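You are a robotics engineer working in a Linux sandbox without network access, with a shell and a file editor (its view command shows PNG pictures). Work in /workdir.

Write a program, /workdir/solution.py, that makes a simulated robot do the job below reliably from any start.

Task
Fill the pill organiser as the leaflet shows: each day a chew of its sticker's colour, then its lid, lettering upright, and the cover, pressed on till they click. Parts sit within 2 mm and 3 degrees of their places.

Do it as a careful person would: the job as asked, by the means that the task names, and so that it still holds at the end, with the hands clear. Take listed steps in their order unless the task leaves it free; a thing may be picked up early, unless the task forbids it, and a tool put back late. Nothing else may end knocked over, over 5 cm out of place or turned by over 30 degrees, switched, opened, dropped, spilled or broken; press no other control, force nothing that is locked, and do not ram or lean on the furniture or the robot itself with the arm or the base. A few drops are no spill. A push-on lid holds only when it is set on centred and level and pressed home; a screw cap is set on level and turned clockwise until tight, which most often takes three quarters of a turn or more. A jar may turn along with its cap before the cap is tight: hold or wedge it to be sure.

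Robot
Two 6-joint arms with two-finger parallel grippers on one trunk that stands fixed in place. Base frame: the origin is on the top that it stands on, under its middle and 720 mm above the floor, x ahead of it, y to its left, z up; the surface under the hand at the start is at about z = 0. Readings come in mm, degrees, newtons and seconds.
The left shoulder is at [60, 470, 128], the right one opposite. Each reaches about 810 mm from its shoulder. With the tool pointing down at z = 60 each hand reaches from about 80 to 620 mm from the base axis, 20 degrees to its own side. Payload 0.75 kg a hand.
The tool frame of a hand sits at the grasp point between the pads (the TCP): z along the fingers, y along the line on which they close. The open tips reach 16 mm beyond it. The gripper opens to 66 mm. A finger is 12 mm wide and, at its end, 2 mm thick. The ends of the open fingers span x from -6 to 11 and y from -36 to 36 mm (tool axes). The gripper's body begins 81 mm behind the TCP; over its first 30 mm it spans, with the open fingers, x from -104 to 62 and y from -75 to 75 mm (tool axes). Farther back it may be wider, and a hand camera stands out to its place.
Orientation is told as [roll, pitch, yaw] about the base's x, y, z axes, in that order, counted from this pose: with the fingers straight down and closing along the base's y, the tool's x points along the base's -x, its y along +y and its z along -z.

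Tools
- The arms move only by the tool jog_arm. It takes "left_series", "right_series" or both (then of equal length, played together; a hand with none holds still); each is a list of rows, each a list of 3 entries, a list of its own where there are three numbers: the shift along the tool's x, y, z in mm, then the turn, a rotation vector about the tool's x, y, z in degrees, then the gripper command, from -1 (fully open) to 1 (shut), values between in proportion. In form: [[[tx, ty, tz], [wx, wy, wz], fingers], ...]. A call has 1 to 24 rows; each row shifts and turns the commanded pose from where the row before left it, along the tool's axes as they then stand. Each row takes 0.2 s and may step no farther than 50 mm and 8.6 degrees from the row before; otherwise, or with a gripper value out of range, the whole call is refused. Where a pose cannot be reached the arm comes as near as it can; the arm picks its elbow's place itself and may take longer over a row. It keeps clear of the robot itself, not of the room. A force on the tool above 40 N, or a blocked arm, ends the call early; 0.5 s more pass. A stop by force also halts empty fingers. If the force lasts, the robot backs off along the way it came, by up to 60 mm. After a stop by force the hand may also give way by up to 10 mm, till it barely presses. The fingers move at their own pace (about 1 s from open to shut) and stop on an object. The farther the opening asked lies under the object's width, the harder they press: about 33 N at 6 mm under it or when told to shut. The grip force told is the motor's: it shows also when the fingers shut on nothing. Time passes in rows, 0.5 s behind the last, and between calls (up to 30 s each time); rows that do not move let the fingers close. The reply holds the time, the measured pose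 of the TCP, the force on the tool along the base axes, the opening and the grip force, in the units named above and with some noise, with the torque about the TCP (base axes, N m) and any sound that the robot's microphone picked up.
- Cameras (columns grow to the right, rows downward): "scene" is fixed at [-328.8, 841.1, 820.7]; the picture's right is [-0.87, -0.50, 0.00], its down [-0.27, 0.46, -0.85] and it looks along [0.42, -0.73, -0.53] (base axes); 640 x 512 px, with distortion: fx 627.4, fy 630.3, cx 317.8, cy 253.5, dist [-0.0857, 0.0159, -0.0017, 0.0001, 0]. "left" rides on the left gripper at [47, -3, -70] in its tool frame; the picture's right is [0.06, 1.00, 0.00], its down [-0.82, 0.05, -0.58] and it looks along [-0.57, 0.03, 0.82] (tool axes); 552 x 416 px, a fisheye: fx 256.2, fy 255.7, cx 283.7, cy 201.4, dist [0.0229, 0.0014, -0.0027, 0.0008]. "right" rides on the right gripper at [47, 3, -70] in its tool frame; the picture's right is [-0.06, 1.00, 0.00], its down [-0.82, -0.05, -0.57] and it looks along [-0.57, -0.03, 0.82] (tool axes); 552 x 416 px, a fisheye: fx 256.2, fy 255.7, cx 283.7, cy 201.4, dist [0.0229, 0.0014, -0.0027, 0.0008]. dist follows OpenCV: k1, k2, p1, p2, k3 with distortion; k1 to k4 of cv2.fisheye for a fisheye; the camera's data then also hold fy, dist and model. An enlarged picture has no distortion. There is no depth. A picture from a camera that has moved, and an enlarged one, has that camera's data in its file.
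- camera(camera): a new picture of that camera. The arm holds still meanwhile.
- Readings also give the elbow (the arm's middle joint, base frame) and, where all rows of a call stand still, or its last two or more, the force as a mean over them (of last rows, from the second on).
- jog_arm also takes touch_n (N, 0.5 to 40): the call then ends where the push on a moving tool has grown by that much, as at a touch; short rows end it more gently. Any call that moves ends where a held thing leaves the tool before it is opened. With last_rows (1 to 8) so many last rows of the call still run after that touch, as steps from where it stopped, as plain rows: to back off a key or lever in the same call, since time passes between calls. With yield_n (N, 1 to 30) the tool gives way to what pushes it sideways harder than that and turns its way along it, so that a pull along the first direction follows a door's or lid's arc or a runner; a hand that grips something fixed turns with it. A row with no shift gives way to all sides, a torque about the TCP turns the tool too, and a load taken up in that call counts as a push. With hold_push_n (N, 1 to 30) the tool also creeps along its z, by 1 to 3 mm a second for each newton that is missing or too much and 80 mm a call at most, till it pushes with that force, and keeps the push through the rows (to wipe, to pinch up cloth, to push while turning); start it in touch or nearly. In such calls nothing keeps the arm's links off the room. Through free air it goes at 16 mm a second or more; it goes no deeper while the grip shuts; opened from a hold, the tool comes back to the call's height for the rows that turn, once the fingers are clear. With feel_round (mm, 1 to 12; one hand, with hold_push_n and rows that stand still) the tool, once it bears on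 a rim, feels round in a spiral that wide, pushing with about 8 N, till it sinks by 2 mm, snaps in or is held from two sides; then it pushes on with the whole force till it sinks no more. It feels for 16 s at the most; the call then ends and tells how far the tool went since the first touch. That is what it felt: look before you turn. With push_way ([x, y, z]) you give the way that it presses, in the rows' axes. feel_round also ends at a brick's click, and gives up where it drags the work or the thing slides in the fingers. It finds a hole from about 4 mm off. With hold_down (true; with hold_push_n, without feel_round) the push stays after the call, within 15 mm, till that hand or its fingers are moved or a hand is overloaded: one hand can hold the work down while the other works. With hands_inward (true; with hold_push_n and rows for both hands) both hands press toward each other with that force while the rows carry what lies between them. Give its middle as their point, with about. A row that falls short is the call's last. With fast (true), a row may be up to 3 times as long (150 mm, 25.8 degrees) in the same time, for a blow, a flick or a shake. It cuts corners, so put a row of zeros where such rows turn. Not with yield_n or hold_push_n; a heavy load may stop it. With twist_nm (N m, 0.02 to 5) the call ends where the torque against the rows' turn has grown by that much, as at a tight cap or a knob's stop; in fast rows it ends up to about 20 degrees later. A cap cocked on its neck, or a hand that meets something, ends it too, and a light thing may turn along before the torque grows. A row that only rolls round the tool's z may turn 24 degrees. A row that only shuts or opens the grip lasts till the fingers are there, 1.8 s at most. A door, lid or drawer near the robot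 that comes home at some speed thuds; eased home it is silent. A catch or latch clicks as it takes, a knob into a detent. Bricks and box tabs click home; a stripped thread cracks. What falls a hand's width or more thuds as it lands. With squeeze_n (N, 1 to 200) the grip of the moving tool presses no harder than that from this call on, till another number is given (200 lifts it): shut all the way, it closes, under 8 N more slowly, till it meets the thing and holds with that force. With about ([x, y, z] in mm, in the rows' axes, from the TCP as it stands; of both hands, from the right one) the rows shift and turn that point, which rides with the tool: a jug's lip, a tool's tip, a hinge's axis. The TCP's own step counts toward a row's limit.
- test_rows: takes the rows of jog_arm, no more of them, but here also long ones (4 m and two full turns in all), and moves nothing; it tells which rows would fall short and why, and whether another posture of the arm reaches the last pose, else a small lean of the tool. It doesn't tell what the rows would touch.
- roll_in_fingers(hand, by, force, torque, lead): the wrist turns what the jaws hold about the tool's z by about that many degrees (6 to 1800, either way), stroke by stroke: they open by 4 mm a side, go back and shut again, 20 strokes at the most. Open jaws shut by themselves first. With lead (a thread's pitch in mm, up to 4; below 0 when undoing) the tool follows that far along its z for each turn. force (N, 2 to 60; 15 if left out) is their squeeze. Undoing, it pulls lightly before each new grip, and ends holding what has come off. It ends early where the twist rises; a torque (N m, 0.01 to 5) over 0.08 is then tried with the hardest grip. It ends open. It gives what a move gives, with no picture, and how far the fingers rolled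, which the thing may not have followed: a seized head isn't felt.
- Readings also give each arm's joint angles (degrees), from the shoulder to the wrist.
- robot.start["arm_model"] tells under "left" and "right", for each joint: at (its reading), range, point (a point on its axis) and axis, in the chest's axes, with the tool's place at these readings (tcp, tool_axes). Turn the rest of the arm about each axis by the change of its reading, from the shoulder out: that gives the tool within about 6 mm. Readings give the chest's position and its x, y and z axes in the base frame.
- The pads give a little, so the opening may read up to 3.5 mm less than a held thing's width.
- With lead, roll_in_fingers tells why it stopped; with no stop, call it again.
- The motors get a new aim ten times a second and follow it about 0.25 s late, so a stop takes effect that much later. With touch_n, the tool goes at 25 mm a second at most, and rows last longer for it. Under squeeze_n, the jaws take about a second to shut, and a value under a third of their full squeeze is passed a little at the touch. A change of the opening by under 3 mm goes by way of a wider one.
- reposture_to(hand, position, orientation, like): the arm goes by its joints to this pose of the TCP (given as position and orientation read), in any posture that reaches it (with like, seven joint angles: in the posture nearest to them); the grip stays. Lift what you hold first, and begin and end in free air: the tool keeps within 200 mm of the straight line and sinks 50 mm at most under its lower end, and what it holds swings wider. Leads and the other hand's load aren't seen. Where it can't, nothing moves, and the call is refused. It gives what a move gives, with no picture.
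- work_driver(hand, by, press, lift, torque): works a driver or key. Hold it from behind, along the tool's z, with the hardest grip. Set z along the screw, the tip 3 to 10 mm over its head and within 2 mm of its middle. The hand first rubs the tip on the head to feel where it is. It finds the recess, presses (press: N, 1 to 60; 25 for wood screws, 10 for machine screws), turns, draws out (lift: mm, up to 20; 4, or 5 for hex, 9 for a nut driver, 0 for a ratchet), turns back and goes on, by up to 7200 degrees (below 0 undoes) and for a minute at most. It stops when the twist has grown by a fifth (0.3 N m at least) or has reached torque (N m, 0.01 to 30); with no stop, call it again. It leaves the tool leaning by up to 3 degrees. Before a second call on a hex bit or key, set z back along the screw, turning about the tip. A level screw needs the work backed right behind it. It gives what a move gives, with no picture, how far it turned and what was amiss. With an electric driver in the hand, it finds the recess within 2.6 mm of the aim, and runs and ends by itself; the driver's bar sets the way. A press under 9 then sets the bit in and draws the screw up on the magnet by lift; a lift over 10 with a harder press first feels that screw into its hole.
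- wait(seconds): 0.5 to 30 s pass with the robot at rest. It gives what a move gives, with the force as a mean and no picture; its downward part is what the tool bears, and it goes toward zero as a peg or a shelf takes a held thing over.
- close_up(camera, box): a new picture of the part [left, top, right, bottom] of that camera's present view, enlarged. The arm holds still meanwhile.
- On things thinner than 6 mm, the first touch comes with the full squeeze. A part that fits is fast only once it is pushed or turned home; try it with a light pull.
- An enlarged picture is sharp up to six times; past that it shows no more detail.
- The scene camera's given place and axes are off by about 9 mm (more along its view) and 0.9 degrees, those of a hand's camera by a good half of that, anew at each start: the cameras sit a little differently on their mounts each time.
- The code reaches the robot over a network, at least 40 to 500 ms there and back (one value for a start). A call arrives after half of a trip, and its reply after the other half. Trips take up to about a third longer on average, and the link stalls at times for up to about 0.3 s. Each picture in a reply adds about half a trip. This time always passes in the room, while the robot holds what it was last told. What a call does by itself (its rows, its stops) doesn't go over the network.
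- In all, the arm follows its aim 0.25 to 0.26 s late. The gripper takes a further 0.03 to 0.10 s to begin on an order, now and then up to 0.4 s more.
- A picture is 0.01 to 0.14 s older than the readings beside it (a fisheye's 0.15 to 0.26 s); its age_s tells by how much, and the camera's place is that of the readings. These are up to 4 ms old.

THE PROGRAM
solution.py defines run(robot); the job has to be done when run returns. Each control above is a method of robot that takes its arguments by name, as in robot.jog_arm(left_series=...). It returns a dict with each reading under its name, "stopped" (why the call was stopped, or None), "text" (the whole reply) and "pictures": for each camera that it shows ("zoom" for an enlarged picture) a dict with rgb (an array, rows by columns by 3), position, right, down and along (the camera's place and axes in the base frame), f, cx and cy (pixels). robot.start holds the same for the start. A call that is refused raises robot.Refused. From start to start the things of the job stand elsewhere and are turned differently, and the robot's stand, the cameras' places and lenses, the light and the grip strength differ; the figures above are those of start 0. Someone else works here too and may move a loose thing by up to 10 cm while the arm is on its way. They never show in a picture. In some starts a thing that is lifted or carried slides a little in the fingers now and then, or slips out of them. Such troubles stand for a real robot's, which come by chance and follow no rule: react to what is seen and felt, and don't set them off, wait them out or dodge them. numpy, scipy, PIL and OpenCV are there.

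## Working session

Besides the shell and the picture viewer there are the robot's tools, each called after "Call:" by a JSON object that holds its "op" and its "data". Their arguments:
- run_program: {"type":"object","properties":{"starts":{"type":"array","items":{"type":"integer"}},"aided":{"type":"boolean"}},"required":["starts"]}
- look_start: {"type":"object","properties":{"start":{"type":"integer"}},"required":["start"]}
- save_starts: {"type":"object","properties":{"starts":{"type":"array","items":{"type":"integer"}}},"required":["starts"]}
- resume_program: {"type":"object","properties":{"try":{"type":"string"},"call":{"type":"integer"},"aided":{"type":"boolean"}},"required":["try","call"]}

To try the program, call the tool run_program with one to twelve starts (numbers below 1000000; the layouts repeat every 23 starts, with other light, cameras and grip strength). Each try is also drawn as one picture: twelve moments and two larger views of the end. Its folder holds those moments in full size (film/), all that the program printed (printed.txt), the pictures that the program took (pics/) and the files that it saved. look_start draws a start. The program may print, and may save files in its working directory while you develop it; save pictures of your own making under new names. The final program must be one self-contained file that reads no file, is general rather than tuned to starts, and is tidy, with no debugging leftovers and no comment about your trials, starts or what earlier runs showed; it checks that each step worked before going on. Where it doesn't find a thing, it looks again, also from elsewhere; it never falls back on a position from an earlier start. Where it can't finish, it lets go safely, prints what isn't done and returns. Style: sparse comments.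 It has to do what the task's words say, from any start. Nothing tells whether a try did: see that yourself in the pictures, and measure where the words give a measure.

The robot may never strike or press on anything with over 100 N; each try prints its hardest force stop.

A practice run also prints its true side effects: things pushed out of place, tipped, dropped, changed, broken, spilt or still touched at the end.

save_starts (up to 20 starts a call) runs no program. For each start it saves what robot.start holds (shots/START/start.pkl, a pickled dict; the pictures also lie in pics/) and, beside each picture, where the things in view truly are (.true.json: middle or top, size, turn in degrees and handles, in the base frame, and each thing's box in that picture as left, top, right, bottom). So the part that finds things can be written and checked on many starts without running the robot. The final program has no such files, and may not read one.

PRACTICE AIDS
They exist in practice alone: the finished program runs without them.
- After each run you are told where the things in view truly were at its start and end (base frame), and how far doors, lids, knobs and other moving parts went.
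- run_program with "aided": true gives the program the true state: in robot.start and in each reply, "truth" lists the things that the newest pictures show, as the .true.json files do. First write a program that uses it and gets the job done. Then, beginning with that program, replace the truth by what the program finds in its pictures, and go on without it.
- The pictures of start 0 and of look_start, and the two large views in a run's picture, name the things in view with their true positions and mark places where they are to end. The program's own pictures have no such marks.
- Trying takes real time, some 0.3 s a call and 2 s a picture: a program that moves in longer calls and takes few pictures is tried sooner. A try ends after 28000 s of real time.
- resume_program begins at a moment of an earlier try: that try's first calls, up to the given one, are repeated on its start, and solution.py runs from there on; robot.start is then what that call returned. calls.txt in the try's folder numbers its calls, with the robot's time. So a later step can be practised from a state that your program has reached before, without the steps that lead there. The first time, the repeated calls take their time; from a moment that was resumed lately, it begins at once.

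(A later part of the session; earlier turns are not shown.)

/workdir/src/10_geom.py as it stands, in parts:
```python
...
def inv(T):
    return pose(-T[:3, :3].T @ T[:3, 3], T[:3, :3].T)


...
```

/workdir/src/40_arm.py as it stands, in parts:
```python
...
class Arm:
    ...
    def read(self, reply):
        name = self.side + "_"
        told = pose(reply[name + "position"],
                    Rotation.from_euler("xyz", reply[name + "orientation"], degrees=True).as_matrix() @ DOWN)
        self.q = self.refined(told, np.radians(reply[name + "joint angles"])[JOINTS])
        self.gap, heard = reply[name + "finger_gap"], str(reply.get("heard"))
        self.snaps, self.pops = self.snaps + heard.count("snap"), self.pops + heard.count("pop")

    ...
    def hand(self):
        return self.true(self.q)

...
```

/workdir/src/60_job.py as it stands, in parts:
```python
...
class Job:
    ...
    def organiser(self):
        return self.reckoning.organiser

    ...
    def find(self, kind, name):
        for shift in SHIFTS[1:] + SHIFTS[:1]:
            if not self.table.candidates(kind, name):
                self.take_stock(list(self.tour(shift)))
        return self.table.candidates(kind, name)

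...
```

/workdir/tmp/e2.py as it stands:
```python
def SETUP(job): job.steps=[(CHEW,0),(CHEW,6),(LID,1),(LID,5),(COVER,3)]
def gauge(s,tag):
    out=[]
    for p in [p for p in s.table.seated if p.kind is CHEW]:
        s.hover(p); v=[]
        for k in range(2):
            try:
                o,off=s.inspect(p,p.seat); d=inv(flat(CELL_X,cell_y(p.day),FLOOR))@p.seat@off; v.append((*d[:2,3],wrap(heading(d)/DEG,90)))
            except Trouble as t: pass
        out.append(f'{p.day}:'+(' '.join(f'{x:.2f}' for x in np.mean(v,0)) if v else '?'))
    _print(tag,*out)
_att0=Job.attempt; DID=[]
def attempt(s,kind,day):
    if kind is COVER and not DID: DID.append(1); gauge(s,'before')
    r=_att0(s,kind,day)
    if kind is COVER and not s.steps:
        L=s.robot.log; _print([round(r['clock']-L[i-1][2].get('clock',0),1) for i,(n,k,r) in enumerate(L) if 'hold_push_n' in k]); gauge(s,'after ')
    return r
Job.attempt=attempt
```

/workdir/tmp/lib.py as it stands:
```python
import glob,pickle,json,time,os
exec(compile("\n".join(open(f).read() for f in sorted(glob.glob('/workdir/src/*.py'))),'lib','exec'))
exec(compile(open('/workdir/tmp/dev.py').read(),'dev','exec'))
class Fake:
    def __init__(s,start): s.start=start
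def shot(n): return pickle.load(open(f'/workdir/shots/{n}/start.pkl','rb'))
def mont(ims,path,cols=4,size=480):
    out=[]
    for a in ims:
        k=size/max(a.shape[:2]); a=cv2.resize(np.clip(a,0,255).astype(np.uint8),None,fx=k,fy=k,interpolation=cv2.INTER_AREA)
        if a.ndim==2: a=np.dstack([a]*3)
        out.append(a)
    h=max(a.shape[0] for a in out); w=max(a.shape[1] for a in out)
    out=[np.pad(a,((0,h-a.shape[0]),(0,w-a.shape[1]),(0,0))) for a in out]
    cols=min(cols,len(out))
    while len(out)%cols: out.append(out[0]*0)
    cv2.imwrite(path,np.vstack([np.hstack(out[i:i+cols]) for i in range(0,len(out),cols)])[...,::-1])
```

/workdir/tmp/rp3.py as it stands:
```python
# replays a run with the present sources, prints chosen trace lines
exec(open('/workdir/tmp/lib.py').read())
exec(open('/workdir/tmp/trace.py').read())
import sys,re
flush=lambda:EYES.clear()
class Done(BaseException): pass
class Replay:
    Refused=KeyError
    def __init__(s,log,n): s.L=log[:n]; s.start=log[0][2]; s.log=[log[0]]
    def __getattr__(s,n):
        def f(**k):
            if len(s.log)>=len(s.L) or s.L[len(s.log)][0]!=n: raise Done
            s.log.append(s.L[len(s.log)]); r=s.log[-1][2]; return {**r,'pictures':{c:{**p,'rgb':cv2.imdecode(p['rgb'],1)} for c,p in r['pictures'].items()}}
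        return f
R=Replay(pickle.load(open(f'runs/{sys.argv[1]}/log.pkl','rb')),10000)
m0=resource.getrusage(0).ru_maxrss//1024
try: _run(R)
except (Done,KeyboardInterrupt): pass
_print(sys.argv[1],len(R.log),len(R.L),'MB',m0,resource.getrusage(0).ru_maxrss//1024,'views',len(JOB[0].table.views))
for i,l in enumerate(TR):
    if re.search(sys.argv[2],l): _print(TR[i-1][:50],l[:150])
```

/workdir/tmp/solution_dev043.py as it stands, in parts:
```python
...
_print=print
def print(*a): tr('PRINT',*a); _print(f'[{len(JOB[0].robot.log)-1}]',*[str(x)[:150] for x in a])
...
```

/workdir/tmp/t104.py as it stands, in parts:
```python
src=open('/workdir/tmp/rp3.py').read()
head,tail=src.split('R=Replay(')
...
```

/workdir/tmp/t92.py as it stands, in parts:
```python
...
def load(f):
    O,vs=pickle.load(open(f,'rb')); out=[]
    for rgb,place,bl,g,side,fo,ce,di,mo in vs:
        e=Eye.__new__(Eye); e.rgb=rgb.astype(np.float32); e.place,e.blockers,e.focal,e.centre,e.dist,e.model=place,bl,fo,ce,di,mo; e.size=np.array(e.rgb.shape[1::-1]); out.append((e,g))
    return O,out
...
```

```bash
cd /workdir && python3 - <<'E'
import pickle,numpy as np
L=pickle.load(open('runs/063_start117/log.pkl','rb')); last=None
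for i,(n,k,r) in enumerate(L):
    T=r.get('truth') or []
    if n in('camera','close_up') and i>100:
        s=[(t['name'][:4],*[int(v) for v in t['centre']],int(t['yaw'])) for t in T if ('chew' in t['name'] and t['centre'][2]>10) or 'pill' in t['name']]
        if s and s!=last: print(i,s); last=s
    if 'hold_push_n' in k: print(i,'PRESS',r['clock']-L[i-1][2]['clock'],r['text'][r['text'].find('right_position'):][:700].replace('\n','; '))
for i in range(143,149): r=L[i][2]; print(i,L[i][0],r.get('right_position'),r.get('right_orientation'),r.get('right_contact_force'),r.get('right_finger_gap'))
E
```

```text
110 [('calc', 329, 69, 16, -180), ('pill', 318, -40, 20, -90)]
114 [('calc', 329, 69, 16, -180), ('zinc', 329, -149, 50, 90), ('pill', 318, -40, 20, -90)]
116 [('calc', 329, 69, 16, -180), ('zinc', 328, -146, 24, 90), ('pill', 318, -40, 20, -90)]
120 [('calc', 329, 69, 16, -180), ('zinc', 331, -148, 16, 90), ('pill', 318, -40, 20, -90)]
122 [('calc', 329, 68, 16, -180), ('zinc', 331, -148, 16, 91), ('pill', 318, -40, 20, -90)]
128 [('calc', 329, 68, 16, -180), ('zinc', 331, -148, 16, 91)]
143 [('calc', 329, 68, 16, -180), ('zinc', 331, -148, 16, 91), ('pill', 318, -40, 20, -90)]
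147 PRESS 18.100000000000023 right_position: [333.4, 20.2, 54.1]; right_orientation: [-2.8, 10.4, -89.7]; right_contact_force: [4.7, 7.6, 2.8]; right_mean force: [-1.02, -0.33, 11.22]; right_torque: [-0.22, 0.19, -0.03]; right_finger_gap: 47.0; right_grasp_force: 23.6; right_joint angles: [58.0, 41.1, 0.0, 61.3, 8.5, 70.4, 145.0]; right_elbow: [188.2, -265.1, 315.0]; right joints allow a turn about the tool's z of: [30.0, -320.0]; the right tool went since the first touch: [-2.1, -3.6, -8.1]; chest position: [-0.1, 0.1, 127.9]; chest axes: [[1.0, 0.0, 0.0], [0.0, 1.0, 0.0], [0.0, 0.0, 1.0]]; heard: snap; stopped in row 3 (right hand): it sank and bears again, or is held from two sides; the commanded pose is now the measured one
151 [('calc', 330, 69, 16, -180), ('zinc', 333, -145, 16, 92), ('pill', 319, -40, 20, -90)]
172 PRESS 1.8999999999999773 right_position: [331.8, -112.8, 53.2]; right_orientation: [2.1, 1.0, 90.3]; right_contact_force: [-1.1, -0.2, 0.2]; right_mean force: [-1.89, -3.1, 9.92]; right_torque: [0.24, -0.05, 0.07]; right_finger_gap: 47.0; right_grasp_force: 23.7; right_joint angles: [52.3, 25.2, 0.0, 88.6, 1.1, 68.3, -38.4]; right_elbow: [170.7, -326.0, 374.0]; right joints allow a turn about the tool's z of: [210.0, -130.0]; the right tool went since the first touch: [-0.3, 0.1, -0.9]; chest position: [-0.1, 0.1, 127.9]; chest axes: [[1.0, 0.0, 0.0], [0.0, 1.0, 0.0], [0.0, 0.0, 1.0]]; heard: snap; stopped in row 3 (right hand): it sank and bears again, or is held from two sides; the commanded pose is now the measured one
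228 PRESS 7.899999999999977 right_position: [331.5, -46.6, 51.3]; right_orientation: [-2.1, -0.4, -90.0]; right_contact_force: [-7.1, -11.0, -1.0]; right_mean force: [-1.28, -0.96, 10.7]; right_torque: [0.29, -0.04, -0.03]; right_finger_gap: 54.5; right_grasp_force: 30.2; right_joint angles: [56.7, 35.2, 0.0, 71.9, 1.7, 74.4, 146.2]; right_elbow: [181.9, -285.0, 339.0]; right joints allow a turn about the tool's z of: [30.0, -320.0]; the right tool went since the first touch: [-1.3, -0.5, 0.0]; chest position: [-0.1, 0.1, 127.9]; chest axes: [[1.0, 0.0, 0.0], [0.0, 1.0, 0.0], [0.0, 0.0, 1.0]]; heard: snap; stopped in row 3 (right hand): it sank and bears again, or is held from two sides; the commanded pose is now the measured one
233 [('calc', 329, 68, 16, -180), ('zinc', 330, -145, 16, 92), ('pill', 318, -41, 20, -90)]
143 close_up None None None None
144 jog_arm [332.3, 19.0, 59.9] [-2.6, 8.1, -89.7] [7.9, 13.9, -1.6] 47.0
145 jog_arm [331.9, 19.5, 63.4] [-2.5, 8.7, -89.6] [1.0, 0.6, -3.2] 47.0
146 jog_arm [333.9, 20.6, 63.3] [-2.5, 9.1, -89.6] [-7.9, -13.6, -1.4] 47.0
147 jog_arm [333.4, 20.2, 54.1] [-2.8, 10.4, -89.7] [4.7, 7.6, 2.8] 47.0
148 jog_arm [333.7, 20.2, 54.0] [-2.7, 10.5, -89.6] [2.8, 4.5, 1.3] 61.0
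```

```bash
cd /workdir && cat > tmp/t108.py <<'E'
src=open('/workdir/tmp/rp3.py').read()
head,tail=src.split('R=Replay(')
exec(head)
if sys.argv[1][:3]=='063': exec(open('tmp/e2.py').read())
np.set_printoptions(precision=2,suppress=True,linewidth=200)
ON=[None]
_jog=Arm.jog
def mk(name):
    f=getattr(Arm,name)
    def g(s,x):
        q0,lag=s.q,s.lag; goal=x if name=='nudge' else x[-1]; f(s,x)
        if ON[0] is not None:
            job=JOB[0]; off=inv(job.organiser@ON[0])@s.hand@job.held.grip
            _print(' ',len(s.robot.log)-1,name[:3],'want',np.degrees(goal-q0)[[0,1,2,4]],'got',np.degrees(s.q-q0)[[0,1,2,4]],'lag',np.degrees(lag)[[1,2,4]],'fr',np.degrees(s.friction)[[1,2,4]],'off',off[:3,3])
    setattr(Arm,name,g)
mk('nudge'); mk('follow')
_sl=Job.seat_lid; _pr=Arm.press; N=[0]
def sl(s,seat):
    ON[0]=seat; _print('lid',s.arm.side,np.degrees(s.arm.q).round()); _sl(s,seat); ON[0]=None; N[0]+=1
    if N[0]>=int(sys.argv[2]): raise Done
def pr(s,*a,**k): ON[0]=None; _pr(s,*a,**k)
Job.seat_lid=sl; Arm.press=pr
sys.argv[2:]=[sys.argv[2]]
exec('R=Replay('+tail.replace('sys.argv[2]','"XXXX"'))
E
(OMP_NUM_THREADS=1 python3 tmp/t108.py 063_start117 2; OMP_NUM_THREADS=1 python3 tmp/t108.py 063_start114 1 ) > tmp/o1.txt 2>&1 & (OMP_NUM_THREADS=1 python3 tmp/t108.py 063_start118 1; OMP_NUM_THREADS=1 python3 tmp/t108.py 063_start115 1) > tmp/o2.txt 2>&1; wait; cat tmp/o1.txt tmp/o2.txt
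```

```text
lid right [  3.  13. 116.  -7.  57. -64.]
  142 fol want [ 56.25  29.34 -58.6   18.66] got [ 56.11  29.65 -59.16  19.04] lag [-0.29  0.03 -0.1 ] fr [0.58 0.3  0.17] off [ 0.83  2.74 12.74]
  144 fol want [-0.15 -0.66  1.56 -1.49] got [-0.07 -0.41  2.06 -1.93] lag [ 0.58  0.3  -0.17] fr [0.58 0.3  0.17] off [1.05 0.02 3.52]
  145 nud want [ 0.   -0.41  0.   -0.07] got [-0.02 -0.57  0.41 -0.39] lag [-0.58  0.3  -0.17] fr [0.56 0.3  0.13] off [ 0.29 -0.37  7.11]
  146 fol want [-0.06  0.64 -0.14 -0.25] got [-0.2   0.22 -0.33 -0.19] lag [-0.28  0.15 -0.06] fr [0.56 0.3  0.13] off [-0.98  1.62  7.07]
lid right [ 67.  10. 119.   2.  53. -23.]
  165 fol want [-14.74  14.16 -31.35  17.06] got [-14.8   14.33 -31.59  17.32] lag [0.27 0.13 0.09] fr [0.54 0.3  0.17] off [-0.19 -0.06 12.8 ]
  167 fol want [ 0.14  0.09  0.68 -0.89] got [ 0.1   0.14  1.   -1.32] lag [ 0.54  0.3  -0.17] fr [0.54 0.3  0.17] off [ 0.57 -0.28  6.4 ]
  168 nud want [ 0.   -0.18  0.    0.  ] got [ 0.06 -0.05  0.12  0.12] lag [ 0.54  0.3  -0.17] fr [0.56 0.3  0.17] off [ 2.1  -0.08  6.26]
  169 nud want [ 0.   -0.19  0.   -0.25] got [-0.01 -0.03 -0.01 -0.17] lag [-0.4   0.15 -0.17] fr [0.58 0.3  0.18] off [1.41 0.34 6.56]
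  170 nud want [ 0.   -0.15  0.   -0.08] got [ 0.02 -0.18 -0.04 -0.2 ] lag [-0.44  0.09 -0.09] fr [0.58 0.3  0.17] off [0.36 1.14 8.19]
  171 fol want [-0.02  0.75  0.19 -0.43] got [-0.02  0.64  0.35 -0.48] lag [-0.29  0.09 -0.08] fr [0.58 0.3  0.17] off [1.43 0.51 1.47]
063_start117 175 243 MB 107 396 views 17
lid right [ 82.   8. 123.   4.  50.  79.]
  139 fol want [-17.19  36.57 -70.01  33.47] got [-17.42  36.5  -69.42  33.29] lag [ 0.23  0.02 -0.04] fr [0.63 0.32 0.07] off [ 2.02 -0.1  10.68]
  141 fol want [ 0.26  0.21  0.03 -0.5 ] got [ 0.33  0.35  0.45 -0.77] lag [ 0.63 -0.27  0.07] fr [0.63 0.32 0.07] off [ 1.36 -0.93  5.16]
  142 nud want [ 0.   -0.29  0.   -0.15] got [ 0.17 -0.04 -0.12  0.2 ] lag [ 0.63  0.32 -0.07] fr [0.67 0.32 0.12] off [ 1.29 -1.56  6.14]
  143 nud want [ 0.   -0.2   0.   -0.22] got [-0.   -0.06  0.04 -0.33] lag [-0.57  0.28 -0.12] fr [0.69 0.32 0.1 ] off [ 0.24 -0.91  6.53]
  144 nud want [ 0.   -0.15  0.    0.  ] got [-0.01  0.07 -0.18  0.  ] lag [-0.47  0.1  -0.05] fr [0.72 0.32 0.1 ] off [-0.09  0.06  6.77]
  145 nud want [ 0.   -0.25  0.21  0.  ] got [-0.01 -0.12  0.17  0.27] lag [-0.56  0.23 -0.03] fr [0.74 0.32 0.1 ] off [ 1.55 -0.33  7.  ]
  146 nud want [ 0.   -0.11  0.   -0.19] got [-0.03 -0.04 -0.   -0.17] lag [-0.37  0.16 -0.1 ] fr [0.75 0.32 0.1 ] off [0.95 0.19 7.39]
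  147 fol want [-0.19  0.32  0.5  -0.81] got [-0.16  0.08  0.21 -0.86] lag [-0.44  0.08 -0.05] fr [0.75 0.32 0.1 ] off [-1.11  1.07  5.44]
063_start114 151 232 MB 106 343 views 16
lid right [  28.   -6.  140.    2.   45. -137.]
  117 fol want [ 30.67  43.55 -74.89  31.38] got [ 30.7   44.18 -75.89  31.7 ] lag [ 0.35 -0.03 -0.1 ] fr [0.69 0.3  0.19] off [-1.62  2.91 12.32]
  119 fol want [ 0.27 -0.27  1.05 -0.59] got [ 0.2   0.07  0.52 -0.29] lag [ 0.69  0.3  -0.19] fr [0.69 0.3  0.19] off [-0.65  0.68  8.57]
  120 nud want [0.03 0.   0.   0.23] got [ 0.01 -0.    0.51  0.15] lag [-0.69  0.3  -0.19] fr [0.69 0.3  0.21] off [ 2.2  -0.82  5.96]
  121 nud want [ 0.05 -0.25  0.   -0.41] got [ 0.15 -0.06 -0.25 -0.5 ] lag [-0.35  0.15  0.1 ] fr [0.72 0.3  0.19] off [-1.41 -0.38  7.78]
  122 nud want [ 0.   -0.07  0.    0.29] got [ 0.02 -0.08  0.25  0.2 ] lag [-0.54  0.3  -0.1 ] fr [0.72 0.3  0.21] off [ 0.13 -1.54  7.27]
  123 nud want [ 0.   -0.12  0.   -0.14] got [-0.02 -0.17 -0.04 -0.38] lag [-0.35  0.15  0.1 ] fr [0.71 0.3  0.17] off [-0.73  0.81  9.  ]
  124 nud want [0.04 0.   0.   0.27] got [ 0.02 -0.05  0.15 -0.01] lag [-0.36  0.11 -0.09] fr [0.71 0.3  0.21] off [-0.19  0.52  8.7 ]
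  125 fol want [-0.1   0.4   0.61 -0.84] got [-0.13  0.13  0.21 -0.57] lag [-0.13  0.15  0.21] fr [0.71 0.3  0.21] off [-1.16  0.69  6.48]
063_start118 129 215 MB 107 367 views 16
lid right [ 19.  19. 105.  -1.  57.  91.]
  190 fol want [ 40.23  19.43 -41.47  21.76] got [ 40.31  20.05 -41.37  21.79] lag [0.37 0.11 0.04] fr [0.75 0.32 0.07] off [2.86 1.6  6.75]
  192 fol want [-0.56 -0.86  1.17 -1.48] got [-0.68 -0.71  1.13 -1.21] lag [ 0.75  0.22 -0.07] fr [0.75 0.32 0.07] off [ 0.89 -0.42  7.6 ]
  193 nud want [ 0.    0.    0.   -0.25] got [ 0.01 -0.1   0.08 -0.11] lag [-0.75  0.32 -0.07] fr [0.75 0.32 0.09] off [ 0.76 -0.28  8.12]
  194 fol want [ 0.1   0.33  0.66 -1.23] got [ 0.07  0.1   0.18 -1.22] lag [-0.28  0.08 -0.05] fr [0.75 0.32 0.09] off [-1.98  2.25  6.34]
063_start115 198 294 MB 113 429 views 16
```

```bash
cd /workdir; wc -l src/*.py; cat src/60_job.py
```

```text
    99 src/10_geom.py
   205 src/20_shapes.py
   186 src/30_eye.py
   244 src/35_find.py
   115 src/37_stray.py
   293 src/40_arm.py
    64 src/50_world.py
    67 src/55_table.py
   192 src/57_plan.py
   676 src/60_job.py
  2141 total
# ---------------------------------------------------------------- the job

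# Where a hand looks from: x, y, z, yaw, pitch.
OUTLOOKS = {"right": [(330, -100, 200, 0, 10), (400, -200, 250, 90, 10), (300, -120, 150, 160, 0), (200, -130, 250, 90, 15),
                      (200, -250, 250, 90, 10), (440, -400, 270, 0, 10), (250, -450, 270, 0, 10)],
            "left": [(290, 20, 190, -10, 10), (370, 120, 240, -90, 10), (270, 10, 150, -160, 0), (170, 130, 260, -90, 15),
                     (210, 310, 260, -90, 10), (400, 280, 270, -20, 10)]}
SHIFTS = [(0, 0, 0, 0, 0), (-40, 0, 30, 35, 5), (30, 0, -20, -35, -5)]
# Heights of the fingertips.
HIGH, TRAVEL, HOVER, DEEPEST = 100, 72, 65, 17.8


def surroundings(organiser, seat):
    return apply(organiser @ pose((0, seat[1, 3], 17)), corners((42, 54), 18))


def upright(kind, found):
    return pose(apply(found, kind.pivot), levelled(found)[:3, :3]) @ pose(-kind.pivot)


def near_seat(off, share):
    return np.less(apart(off, np.eye(4)), (2 * share, 3 * DEG * share)).all()


def to_floor(part, found, seat, camera):
    """A chew known to stand on the floor is slid there along the line of sight, and its print scaled to suit."""
    ray = apply(found, CHEW.pivot) - camera[:3, 3]
    further = -(inv(seat) @ found)[2, 3] / ray[2]
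    part.lettering.scale *= 1 + further
    return pose(further * ray) @ found


class Job:
    def __init__(self, robot):
        self.robot, self.arms = robot, [Arm(robot, side) for side in OUTLOOKS]
        self.arm, self.out = self.arms[0], set(self.arms)
        self.reckoning = self.table = self.planner = None
        # The part in the fingers, and the one that has been touched and is not yet known to be well placed.
        self.held = self.astray = None
        self.steps = [(CHEW, day) for day in range(7)] + [(LID, day) for day in range(7)] + [(COVER, 3)]
        self.flaws, self.shaken, self.clicks_due = [], [], 0

    @property
    def organiser(self):
        return self.reckoning.organiser

    @property
    def clicks(self):
        """The clicks heard, less the pops of parts that came loose again."""
        return sum(arm.snaps - arm.pops for arm in self.arms)

    def park(self, arm):
        arm.travel(outlook(300, 0.9 * arm.shoulder[1], 250, 0, 0), 130)
        self.out.discard(arm)

    def use(self, arm):
        for other in self.out - {arm}:
            self.park(other)
        self.arm, self.out = arm, {arm}

    # ------------------------------------------------------------ looking round

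    def visit(self, arm, hand, height):
        self.use(arm)
        arm.opening = 66
        if free := arm.can_travel(hand, height):
            arm.travel(hand, height)
        return free

    def tour(self, shift):
        for arm in self.arms:
            for view in OUTLOOKS[arm.side]:
                if self.visit(arm, outlook(*np.add(view, shift)), 130):
                    eye = arm.look()
                    if not self.reckoning and arm.fingers_seen < 0.97:
                        arm.find_fingers(eye)
                    yield eye

    def survey(self):
        eyes = []
        for shift in SHIFTS:
            eyes += self.tour(shift)
            if found := first_sight(eyes):
                break
        else:
            raise Impasse("the organiser was not found")
        eye, fit = found
        self.reckoning = Reckoning(self.arms, eye.place @ fit.pose)
        self.table = Table(self.reckoning)
        self.planner = Planner(self.arms, self.table)
        plan = apply(self.organiser, patch((-40, 40), (-130, 130), RIM))
        eyes.sort(key=lambda other: (other is not eye, other.arm is not eye.arm,
                                     -other.colours(plan)[1].mean() * sharpness(other, self.organiser)))
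        near = [eye for eye in eyes if self.sight_organiser(eye) is not None]
        self.reckoning.rework()
        for arm in self.arms:
            arm.white = white_balance([eye for eye in near if eye.arm is arm], self.organiser)
        for eye in eyes:
            eye.rgb /= eye.arm.white
        self.take_stock(eyes)
        for arm in self.arms:
            arm.wall = side_wall(eyes, np.sign(arm.shoulder[1]))
        self.table.colours = [sticker_colour(near, self.organiser, day) for day in range(7)]

    def take_stock(self, eyes):
        for eye in eyes:
            eye.place = eye.arm.camera(eye.q)
            eye.blockers = np.vstack([eye.blockers, carried(inv(eye.place) @ self.organiser, ORGANISER, -0.5)])
            self.table.note(eye)
        for cover in spot_cover(eyes, self.organiser):
            self.table.merge(cover)

    def find(self, kind, name):
        for shift in SHIFTS[1:] + SHIFTS[:1]:
            if not self.table.candidates(kind, name):
                self.take_stock(list(self.tour(shift)))
        return self.table.candidates(kind, name)

    def seated_lids(self, organiser, grow, without=None):
        return [carried(organiser @ part.seat, LID.solid, grow)
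                for part in self.table.seated if part.kind is LID and part is not without]

    def sight_organiser(self, eye, guess=None, blockers=()):
        arm, pivot = eye.arm, np.array([0, 0, 20.0])
        doubt = self.reckoning.doubt(arm, eye.q, self.organiser, pivot)
        seen = inv(arm.camera(eye.q)) @ (self.organiser if guess is None else guess)
        options = {"pivot": pivot, "blockers": np.vstack([eye.blockers, *blockers, *self.seated_lids(seen, 1)])}
        reach = np.linalg.norm(doubt[:2])
        strip = Fit(eye, strip_edges, seen, 3 * doubt, min(30, 6 * reach), **options)
        fit = max((Fit(eye, organiser_edges, start, k * doubt, min(30, times * reach), **options)
                   for start, k, times in ((seen, 2, 3), (seen, 4, 6), (strip.pose, 3, 0.6))), key=lambda fit: fit.score)
        if doubt[1] > 6:
            fit = slide_along(eye, fit, 2 * doubt)
        if fit.share < 0.55 or fit.count < (40 if reach < 6 else 250):
            return None
        if guess is None and not self.reckoning.learn(arm, eye.q, fit):
            return None
        eye.place = arm.camera(eye.q)
        return eye.place @ fit.pose

    def measure(self, eye, part, place, sigma, reach, blockers=None):
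        kind, (inside, outside) = part.kind, part.colours(eye, place)
        tint = eye.haze(inside, outside) if kind is COVER else eye.tint(vivid(inside), dull(outside))
        if kind is COVER and not eye.colours(apply(place, COVER_ENDS))[1].all():
            # From one end alone, a shift along its length cannot be told from a slope.
            sigma = sigma * (0.05, 1, 1, 1, 1, 1)
        return Fit(eye, kind.edges, inv(eye.place) @ place, sigma, reach, kind.pivot, tint, blockers)

    def recognise(self, eye, part, place, sigma, reach, blockers=None):
        """The pose of a part that has been seen closely before: by its lettering, or else by its outline."""
        seen, likeness = part.lettering.match(eye, inv(eye.place) @ place, sigma, reach) if part.lettering else (None, 0)
        if likeness > 0.7:
            return eye.place @ seen
        fit = self.measure(eye, part, place, sigma, reach, blockers)
        both_agree = likeness > 0.5 and fit.share > 0.3 and np.linalg.norm(apply(seen - fit.pose, fit.pivot)) < 1.2
        return eye.place @ fit.pose if fit.share > 0.45 or both_agree else None

    # ------------------------------------------------------------ picking up

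    def still_there(self, part):
        kind, name, planned = part.kind, part.name, part.place
        part.weight = min(part.weight, 0.3)
        self.table.note(self.arm.look())
        return (part in self.table.parts and (part.kind, part.name) == (kind, name)
                and np.less(apart(part.place, planned), (10, 20 * DEG)).all())

    def cover_there(self, part):
        """Finds the cover from high enough to see all of it; true if it is about where it was thought to be."""
        arm, planned = self.arm, part.place
        hand = self.planner.overview(part)
        self.planner.shun(arm, hand, 1.5)
        if not self.visit(arm, hand, HIGH):
            return False
        eye = arm.look()
        self.sight_organiser(eye)
        fits = [self.measure(eye, part, guess.place, spread((15, 10, 2), (0.7, 0.7, 4)), 14)
                for guess in [part] + spot_cover([eye], self.organiser)]
        fit = max(fits, key=lambda fit: (sum(cover_ends(eye, eye.place @ fit.pose)), fit.score))
        part.place = upright(COVER, eye.place @ fit.pose)
        if fit.share < 0.55 or not any(cover_ends(eye, part.place)):
            self.table.forget(part)
            return False
        return apart(part.place, planned)[0] < 15

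    def locate(self, part, sigma, reach, learn=True):
        arm, kind = self.arm, part.kind
        eye = arm.look(None if kind is COVER else apply(part.place, corners(kind.half, kind.top, 16)))
        fit = self.measure(eye, part, part.place, sigma, reach)
        if kind is COVER:
            if fit.share < 0.55 or not max(cover_ends(eye, eye.place @ fit.pose), default=True):
                raise Trouble(f"the {part} is not where it was")
        else:
            inside, outside = part.colours(eye, eye.place @ fit.pose)
            if fit.share < 0.55 or abs(chroma(vivid(inside)) - chroma(dull(outside))) < 0.12:
                self.table.forget(part)
                raise Trouble(f"the {part} is not where it was")
            if learn:
                self.reckoning.learn(arm, eye.q, fit, loose=True)
        part.place = upright(kind, arm.camera() @ fit.pose)
        part.lettering = Lettering(eye, kind, inv(arm.camera()) @ part.place) if kind is CHEW else None
        return eye

    def pick(self, part):
        arm, kind, grasp = self.arm, part.kind, part.hold.grasp
        eye = self.locate(part, spread((6, 6, 3), (1, 1, 6)), 9)
        if kind is LID and apart(turned := bar_side(eye, part.place), part.place)[1] > 1:
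            part.place, part.bar_read = turned, True
            raise Trouble(f"the {part} lies the other way round")
        arm.travel(raised(part.place @ grasp, kind.depth + 8), HOVER)
        self.locate(part, spread((3, 3, 1.5), (0.6, 0.6, 3)), 4)
        arm.settle(raised(part.place @ grasp, kind.depth + 4), within=1.5)
        arm.move(raised(part.place @ grasp, 1))
        for again in (True, True, False):
            arm.settle(part.place @ grasp)
            if kind is CHEW:
                self.locate(part, spread((1.5, 1.5, 0.4), (0.3, 0.3, 2)), 3, learn=False)
            self.grip(part)
            x, y, z = (grasp @ part.grip)[:3, 3]
            if not again or np.linalg.norm((x / 2, y / 2, z)) < 0.2 * kind.depth + 0.3:
                return
            self.held = None
            arm.fingers(part.hold.opening)

    def grip(self, part):
        arm, grasp = self.arm, part.hold.grasp
        self.table.forget(part)
        self.astray = part
        arm.fingers(0, part.kind.squeeze)
        if not self.gripping(part):
            raise Trouble(f"the {part} was missed")
        # The fingers centre the part and square it up.
        x, _, z, _, pitch, _ = unstep(pose(-TIP) @ inv(arm.hand) @ part.place @ grasp @ pose(TIP))
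        part.grip, self.held = pose(TIP) @ step([x, 0, z, 0, pitch, 0]) @ pose(-TIP) @ inv(grasp), part

    def gripping(self, part):
        return self.arm.opening == 0 and -4.5 < self.arm.gap - part.hold.width < 2.5

    def check_grip(self, eye):
        arm, part = self.arm, self.held
        thought = arm.hand @ part.grip
        loose = spread((0.8, 2, 2), (3, 1, 1)) if part.hold.across else spread((2, 0.8, 2), (1, 3, 1))
        found = self.recognise(eye, part, thought, spread(0.4, 0.7) if part.lettering else loose, 5)
        if found is not None and part.lettering and np.linalg.norm((found - thought)[:3, 3]) > 1:
            found = self.recognise(eye, part, thought, loose, 5)
        if found is None or not self.gripping(part):
            raise Trouble(f"the {part} has shifted in the fingers")
        part.grip = inv(arm.hand) @ found

    # ------------------------------------------------------------ putting down

    def carry(self, place, above):
        arm, part = self.arm, self.held
        arm.travel(raised(place, above) @ inv(part.grip), HIGH if part.kind is COVER else TRAVEL)
        if not self.gripping(part):
            raise Trouble(f"the {part} slipped out")

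    def sight(self, seat, organiser=None):
        """Compares the held part with the organiser in one picture; gives the organiser's pose."""
        arm, part = self.arm, self.held
        kind, near = part.kind, self.organiser if organiser is None else organiser
        if kind is COVER:
            eye, held = arm.look(), []
        else:
            eye = arm.look(np.vstack([apply(arm.hand @ part.grip, corners(kind.half, kind.top, 5)), surroundings(near, seat)]))
            self.check_grip(eye)
            held = [carried(inv(eye.place) @ arm.hand @ part.grip, kind.solid, 1)]
        organiser = self.sight_organiser(eye, organiser, held)
        if organiser is None:
            raise Trouble("the organiser is not seen well enough")
        return organiser

    def steer(self, place, above, within, tries=14):
        grip = self.held.grip
        slack = (0.5, 40, 90) if self.held.kind is COVER else (0.5 if above else 1, 10, 25)
        self.arm.settle(raised(place, above) @ inv(grip), grip[:3, 3], within, slack, tries)

    def let_go(self, opening):
        self.arm.fingers(opening)
        self.held = None
        self.arm.lift(HOVER)

    def put_down(self, place):
        arm, part = self.arm, self.held
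        arm.travel(raised(place, 8) @ inv(part.grip), HIGH if part.kind is COVER else TRAVEL)
        if arm.gap < 5:
            raise Trouble(f"the {part} slipped out")
        with contextlib.suppress(Stop):
            self.steer(place, 2, 2, 4)
            self.steer(place, 0, 1.0, 3)
        part.place = arm.hand @ part.grip
        self.let_go(arm.gap + 11)

    def set_aside(self):
        part = self.held
        if part.kind is COVER:
            self.put_down(part.place)
            return self.stands(part)
        rests = self.planner.landings(part, self.arm, part.grip)
        rest = next((rest for rest in rests if self.reaches(rest @ inv(part.grip))), None)
        if rest is None:
            raise Trouble(f"there is no room to put the {part} down")
        self.put_down(rest)

    def stands(self, part):
        part.place, part.weight = flat(*part.place[:2, 3], 0, heading(part.place)), 1.0
        self.table.parts.append(part)
        self.astray = None

    def seated(self, part, seat):
        part.seat, part.place, part.day = seat, self.organiser @ seat, self.steps.pop(0)[1]
        self.table.seated.append(part)
< truncated lines 324-352 >
...(off))

    # ------------------------------------------------------------ chews

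    def tip_height(self, organiser):
        return apply(inv(organiser) @ self.arm.hand, TIP)[2]

    def touch_down(self, seat, organiser):
        arm, part, heights = self.arm, self.held, [np.inf]
        for _ in range(3):
            self.steer(organiser @ seat, 0, 0.8, 1)
            organiser = self.sight(seat, organiser)
            heights.append((inv(organiser @ seat) @ arm.hand @ part.grip)[2, 3])
            blocked = heights[-2] - 0.4 < heights[-1] < 2.5
            if heights[-1] < 0 or blocked:
                part.grip = inv(arm.hand) @ to_floor(part, arm.hand @ part.grip, organiser @ seat, arm.camera())
            if heights[-1] < 1 or blocked:
                break
        return organiser

    def set_chew(self, seat, organiser):
        """Even a short fall makes a chew bounce, but fingers that open too deep in the cell jam in its rim."""
        arm, part = self.arm, self.held
        for share in (0.35, 0.4, 0.5, 0.6):
            self.steer(organiser @ seat, 2.5, 0.7, 8)
            organiser = self.touch_down(seat, organiser)
            off, tips = inv(organiser @ seat) @ arm.hand @ part.grip, self.tip_height(organiser)
            if near_seat(off, share) and off[2, 3] < 1.5 or tips < DEEPEST:
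                break
        if tips < DEEPEST:
            self.steer(organiser @ seat, off[2, 3] + DEEPEST + 1 - tips, 0.7)
        arm.fingers(arm.gap + 3.2)
        if arm.gap < arm.opening - 1.1:
            arm.fingers(arm.gap - 0.5)
        self.held = None

    def reach_in(self, part, seat, organiser, off, lean):
        """Brings the open fingers round a chew in its cell. They lean toward the cell's middle, to clear the rim."""
        arm, depth = self.arm, CHEW_TOP - CHEW.depth

        def hand(above):
            side = off[1, 3]
            tips = pose((0, -np.clip(side / 8, -0.5, 0.5), depth + above), turn((np.clip(side * lean, -0.24, 0.24), 0, 0)))
            return organiser @ seat @ off @ tips @ pose((0, 0, -depth)) @ part.hold.grasp

        arm.opening = part.hold.width + 3.2
        arm.move(hand(10), 8)
        organiser, off = self.inspect(part, seat)
        arm.settle(hand(6), within=0.6)
        arm.settle(hand(2.5), within=0.8, tries=3)
        arm.settle(hand(0), within=0.8, tries=3)
        return organiser, off

    def seat_chew(self, seat):
        """Seen at a slant, a chew seems a little further from the camera than it is."""
        arm, part, seat = self.arm, self.held, seat @ pose((0.35, 0, 0))
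        self.carry(self.organiser @ seat, RIM - FLOOR + 7)
        organiser = self.sight(seat)
        arm.move(raised(organiser @ seat, 7) @ inv(part.grip), 7)
        self.set_chew(seat, self.sight(seat, organiser))
        self.centre_chew(part, seat, 0.42)

    def centre_chew(self, part, seat, strictest):
        """Sets a chew in its cell again and again, till it is seen to be in the middle."""
        arm, shallowest = self.arm, FLOOR + CHEW_TOP - 2
        for share, lean in zip(np.linspace(strictest, 0.9, 9), itertools.cycle((0.05, 0.035, 0.07))):
            organiser, off = self.inspect(part, seat)
            if near_seat(off, share) or self.tip_height(organiser) > shallowest:
                arm.lift(HOVER)
                organiser, off = self.inspect(part, seat)
                if near_seat(off, share + 0.12):
                    return self.seated(part, seat)
                organiser, off = self.reach_in(part, seat, organiser, off, lean)
            if self.tip_height(organiser) < shallowest:
                part.place = organiser @ seat @ off
                self.grip(part)
                self.set_chew(seat, organiser)
        arm.lift(HOVER)
        if not near_seat(self.inspect(part, seat)[1], 1):
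            self.flaws.append(f"a {part} is off the middle of its cell")
        self.seated(part, seat)

    def check_chew(self, part):
        self.hover(part)
        self.unseat(part)
        self.centre_chew(part, part.seat, 0.6)

    # ------------------------------------------------------------ lids and cover

    def snap_on(self, place, way, stride, force):
        """Lowers the held part by way of these offsets and presses it, feeling round on a rim. True if it goes on."""
        arm, grip, clicks, snaps, path = self.arm, self.held.grip, self.clicks, self.arm.snaps, [self.arm.q]
        for offset in way:
            path += arm.straight(path[-1], place @ pose(offset) @ inv(grip), stride)
        with contextlib.suppress(Stop):
            arm.follow(path[1:])
        if self.clicks == clicks and self.gripping(self.held):
            arm.press(force, feel_round=3)
        # A part that is down without a click stays, since pulling at it would lift the organiser and shake the chews.
        off = inv(place) @ arm.hand @ grip
        return self.clicks > clicks or (off[2, 3] < 2.5 and (arm.snaps > snaps or near_seat(off, 1.5)))

    def snapped(self, seat):
        part = self.held
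        self.clicks_due += 1
        self.seated(part, seat)
        self.let_go(part.hold.opening)

    def seat_lid(self, seat):
        """The aim is a little away from the last lid, which pops loose if it is bumped."""
        arm, part, organiser = self.arm, self.held, None
        self.carry(self.organiser @ seat, PLUG + 7)
        for _ in range(3):
            organiser = self.sight(seat, organiser)
            place = organiser @ pose((0, -0.4, 0)) @ seat
            arm.move(raised(place, PLUG + 2.5) @ inv(part.grip), 8)
            self.steer(place, PLUG + 2, 0.9)
            if self.snap_on(place, [(0, 0, 1.5)], 3, 15):
                return self.snapped(seat)
            arm.move(raised(place, PLUG + 7) @ inv(part.grip), 8)
        raise Trouble(f"the {part} did not go on")

    def seat_cover(self, seat):
        """One end goes on first, with room to spare. Drawn back till that end bears, the other one clears the rim."""
        arm, part, lids, rim = self.arm, self.held, LID.rest + LID_TOP - SHOULDER, RIM - SHOULDER
        arm.move(raised(arm.hand, 12))
        self.check_grip(arm.look())
        self.carry(self.organiser @ seat, lids + 12)
        organiser = self.sight(seat)
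        arm.move(raised(organiser @ seat, lids + 6) @ inv(part.grip), 8)
        place = self.sight(seat, organiser) @ seat
        out = np.sign((place[:3, 3] - arm.shoulder) @ place[:3, 0])
        self.steer(place, lids + 4, 0.9)
        self.steer(place @ pose((1.2 * out, 0, 0)), rim + 4, 1.1, 4)
        way = [(along * out, 0, above) for along, above in ((1.2, rim / 2), (-3.8, rim / 2), (-3.8, 2), (-1, 1.5))]
        if not self.snap_on(place, way, 1.5, 20):
            raise Trouble(f"the {part} did not go on")
        self.snapped(seat)

    def push_home(self, part):
        """Presses a part on with shut fingers. A lid that has come out of its place is put on anew."""
        self.hover(part)
        if part.kind is LID and not self.lid_sits(part, part.seat):
            self.clicks_due -= 1
            return self.unseat(part)
        arm, hand = self.arm, raised(self.organiser @ part.seat @ part.hold.grasp, part.kind.depth + 4)
        arm.fingers(0)
        arm.move(hand, 8)
        arm.settle(hand, within=1.2)
        arm.press(13)
        arm.lift(HOVER)

    def await_click(self, kind):
        """Goes over the parts of this kind, the latest first, till the missing click has come."""
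        for part in [part for part in self.table.seated[::-1] if part.kind is kind]:
            self.push_home(part)
            if self.clicks >= self.clicks_due:
                return
        self.clicks_due = self.clicks
        self.flaws.append("a click was not heard")

    def lid_sits(self, part, seat):
        for height in (HOVER, HOVER + 15):
            self.arm.lift(height)
            with contextlib.suppress(Trouble):
                if near_seat(self.inspect(part, seat)[1], 1):
                    return True
        return False

    # ------------------------------------------------------------ fallen parts

    def wide_looks(self, places):
        for place in places:
            arm, hands = self.planner.viewpoints(np.r_[place[:2, 3], 70])
            yield from (arm.look() for hand in hands if self.visit(arm, hand, 130))
        yield from self.tour(SHIFTS[0])

    def examine(self, part, spot):
        (arm, hands), eyes = self.planner.viewpoints(spot), []
        for hand in hands:
            if self.visit(arm, hand, HIGH):
                eyes.append(arm.look(spot + corners((40, 40), 15)))
                self.sight_organiser(eyes[-1])
        for eye in eyes:
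            eye.place = arm.camera(eye.q)
        place = lying_pose(part, eyes, self.table.twins(part), self.table.solids(organiser=WALLS))
        if place is not None and part.kind is LID:
            return bar_side(max(eyes, key=lambda eye: unit(inv(place) @ eye.place[:, 3])[2]), place)
        return place

    def search(self, part):
        tried = []
        for eye in self.wide_looks([self.arm.hand, part.place]):
            for spot in stray_spots(eye, part, self.table.twins(part), self.organiser)[:2]:
                if sum(np.linalg.norm(spot - other) < 25 for other in tried) < 2:
                    tried.append(spot)
                    if (place := self.examine(part, spot)) is not None:
                        return place
        return None

    def close_in(self, part):
        kind, middle = part.kind, apply(part.place, part.kind.middle)
        view = Silhouette(self.arm.look(apply(part.place, vertices(kind.solid, -14))), part, self.table.twins(part))
        if not view.found:
            raise Trouble(f"the {part} is not where it was")
        part.place, _ = match_silhouettes(kind, [view], self.table.solids(organiser=WALLS), part.place[None, :3, :3],
                                          middle, np.repeat((30, 3e4), 3))

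    def rescue(self, part):
        """One move toward getting a stray part to stand on the table again. False if it is not found."""
        place = None if part.kind is COVER else self.search(part)
        if place is None:
            self.astray = None
            return False
        part.place = place
        if place[2, 2] > np.cos(9 * DEG) and place[2, 3] < 4:
            self.stands(part)
            return True
        self.astray, part.hold = part, self.planner.righting(part)
        arm, grasp = part.hold.arm, part.hold.grasp
        self.use(arm)
        self.planner.shun(arm, place @ grasp, 3)
        if self.reaches(place @ grasp):
            arm.opening = part.hold.opening
            arm.travel(place @ grasp @ pose((0, 0, -25)), TRAVEL + 15)
            self.close_in(part)
            arm.settle(part.place @ grasp @ pose((0, 0, -16)), within=0.8)
            arm.move(part.place @ grasp @ pose((0, 0, -1)), 5)
            arm.settle(part.place @ grasp, tries=4)
            self.grip(part)
            self.set_aside()
        return True

    # ------------------------------------------------------------ the steps

    def reaches(self, hand):
        clear = self.arm.can_travel(hand, TRAVEL)
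        if not clear:
            self.planner.shun(self.arm, hand, 20)
        return clear

    def attempt(self, kind, day):
        name = {CHEW: self.table.colours[day], LID: DAYS[day], COVER: "clear"}[kind]
        if not (parts := self.find(kind, name)):
            if not self.rescue(Part(kind, name, self.organiser)):
                raise Impasse(f"no {name} {kind.name} was found")
            return
        part, part.hold, part.place, goal = self.planner.plan(parts, self.organiser @ kind.seat(day))
        arm, grasp, seat = part.hold.arm, part.hold.grasp, inv(self.organiser) @ goal
        self.use(arm)
        if not self.reaches(part.place @ grasp):
            return
        arm.opening = part.hold.opening
        if kind is COVER and not self.cover_there(part):
            return
        try:
            arm.travel(part.place @ grasp, TRAVEL, descend=False)
            if kind is not COVER and not self.still_there(part) or not self.reaches(goal @ grasp):
                return
            self.planner.shun(arm, part.place @ grasp, 2)
            self.pick(part)
        except Stop:
            self.planner.shun(arm, part.place @ grasp, 20)
            raise
        if goal[2, 3] == 0:
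            self.put_down(goal)
            self.stands(part)
        elif kind is CHEW:
            self.seat_chew(seat)
        elif kind is LID:
            self.seat_lid(seat)
            if self.clicks >= self.clicks_due and not self.lid_sits(part, seat):
                self.flaws.append(f"{DAYS[day]}'s lid clicked, but was not seen in its place")
        else:
            self.seat_cover(seat)

    def release(self):
        arm = self.arm
        if arm.opening == 0 and self.held and arm.gap > 5:
            self.set_aside()
        elif arm.opening == 0:
            self.let_go(arm.gap + 3.2)
        arm.lift(HOVER)
        self.held, arm.opening = None, 66
        arm.lift(110)

    def recover(self):
        self.release()
        if self.astray:
            self.shaken = [part for part in self.table.seated if (LID, part.day) in self.steps]
        elif self.table:
            self.table.note(self.arm.look())

    def work(self):
        effort, upset = collections.Counter(), False
        while self.steps or self.clicks < self.clicks_due:
            effort[len(self.steps)] += 4 if upset else 1
            if effort[len(self.steps)] > 60:
                raise Impasse("too many tries at one step have failed")
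            try:
                if upset:
                    self.recover()
                upset = False
                if not self.table:
                    self.survey()
                elif self.astray:
                    self.rescue(self.astray)
                elif self.clicks < self.clicks_due:
                    self.await_click(LID if self.steps else COVER)
                elif self.shaken and self.steps[0][0] is LID:
                    self.check_chew(self.shaken.pop(0))
                else:
                    self.attempt(*self.steps[0])
            except (Trouble, ValueError, cv2.error) as trouble:
                print("Trying again:", trouble)
                upset = True

    def withdraw(self):
        for _ in range(3):
            with contextlib.suppress(Trouble):
                self.release()
                for arm in list(self.out):
                    self.park(arm)
                return

    def undone(self):
        return self.flaws + ["the cover" if kind is COVER else f"{DAYS[day]}'s {kind.name}" for kind, day in self.steps]


def run(robot):
    job = Job(robot)
    try:
        job.work()
    except Exception as reason:
        print("Stopped:", reason)
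    job.withdraw()
    print("Not done: " + "; ".join(job.undone()) if job.undone() else "The organiser is filled and closed.")
```

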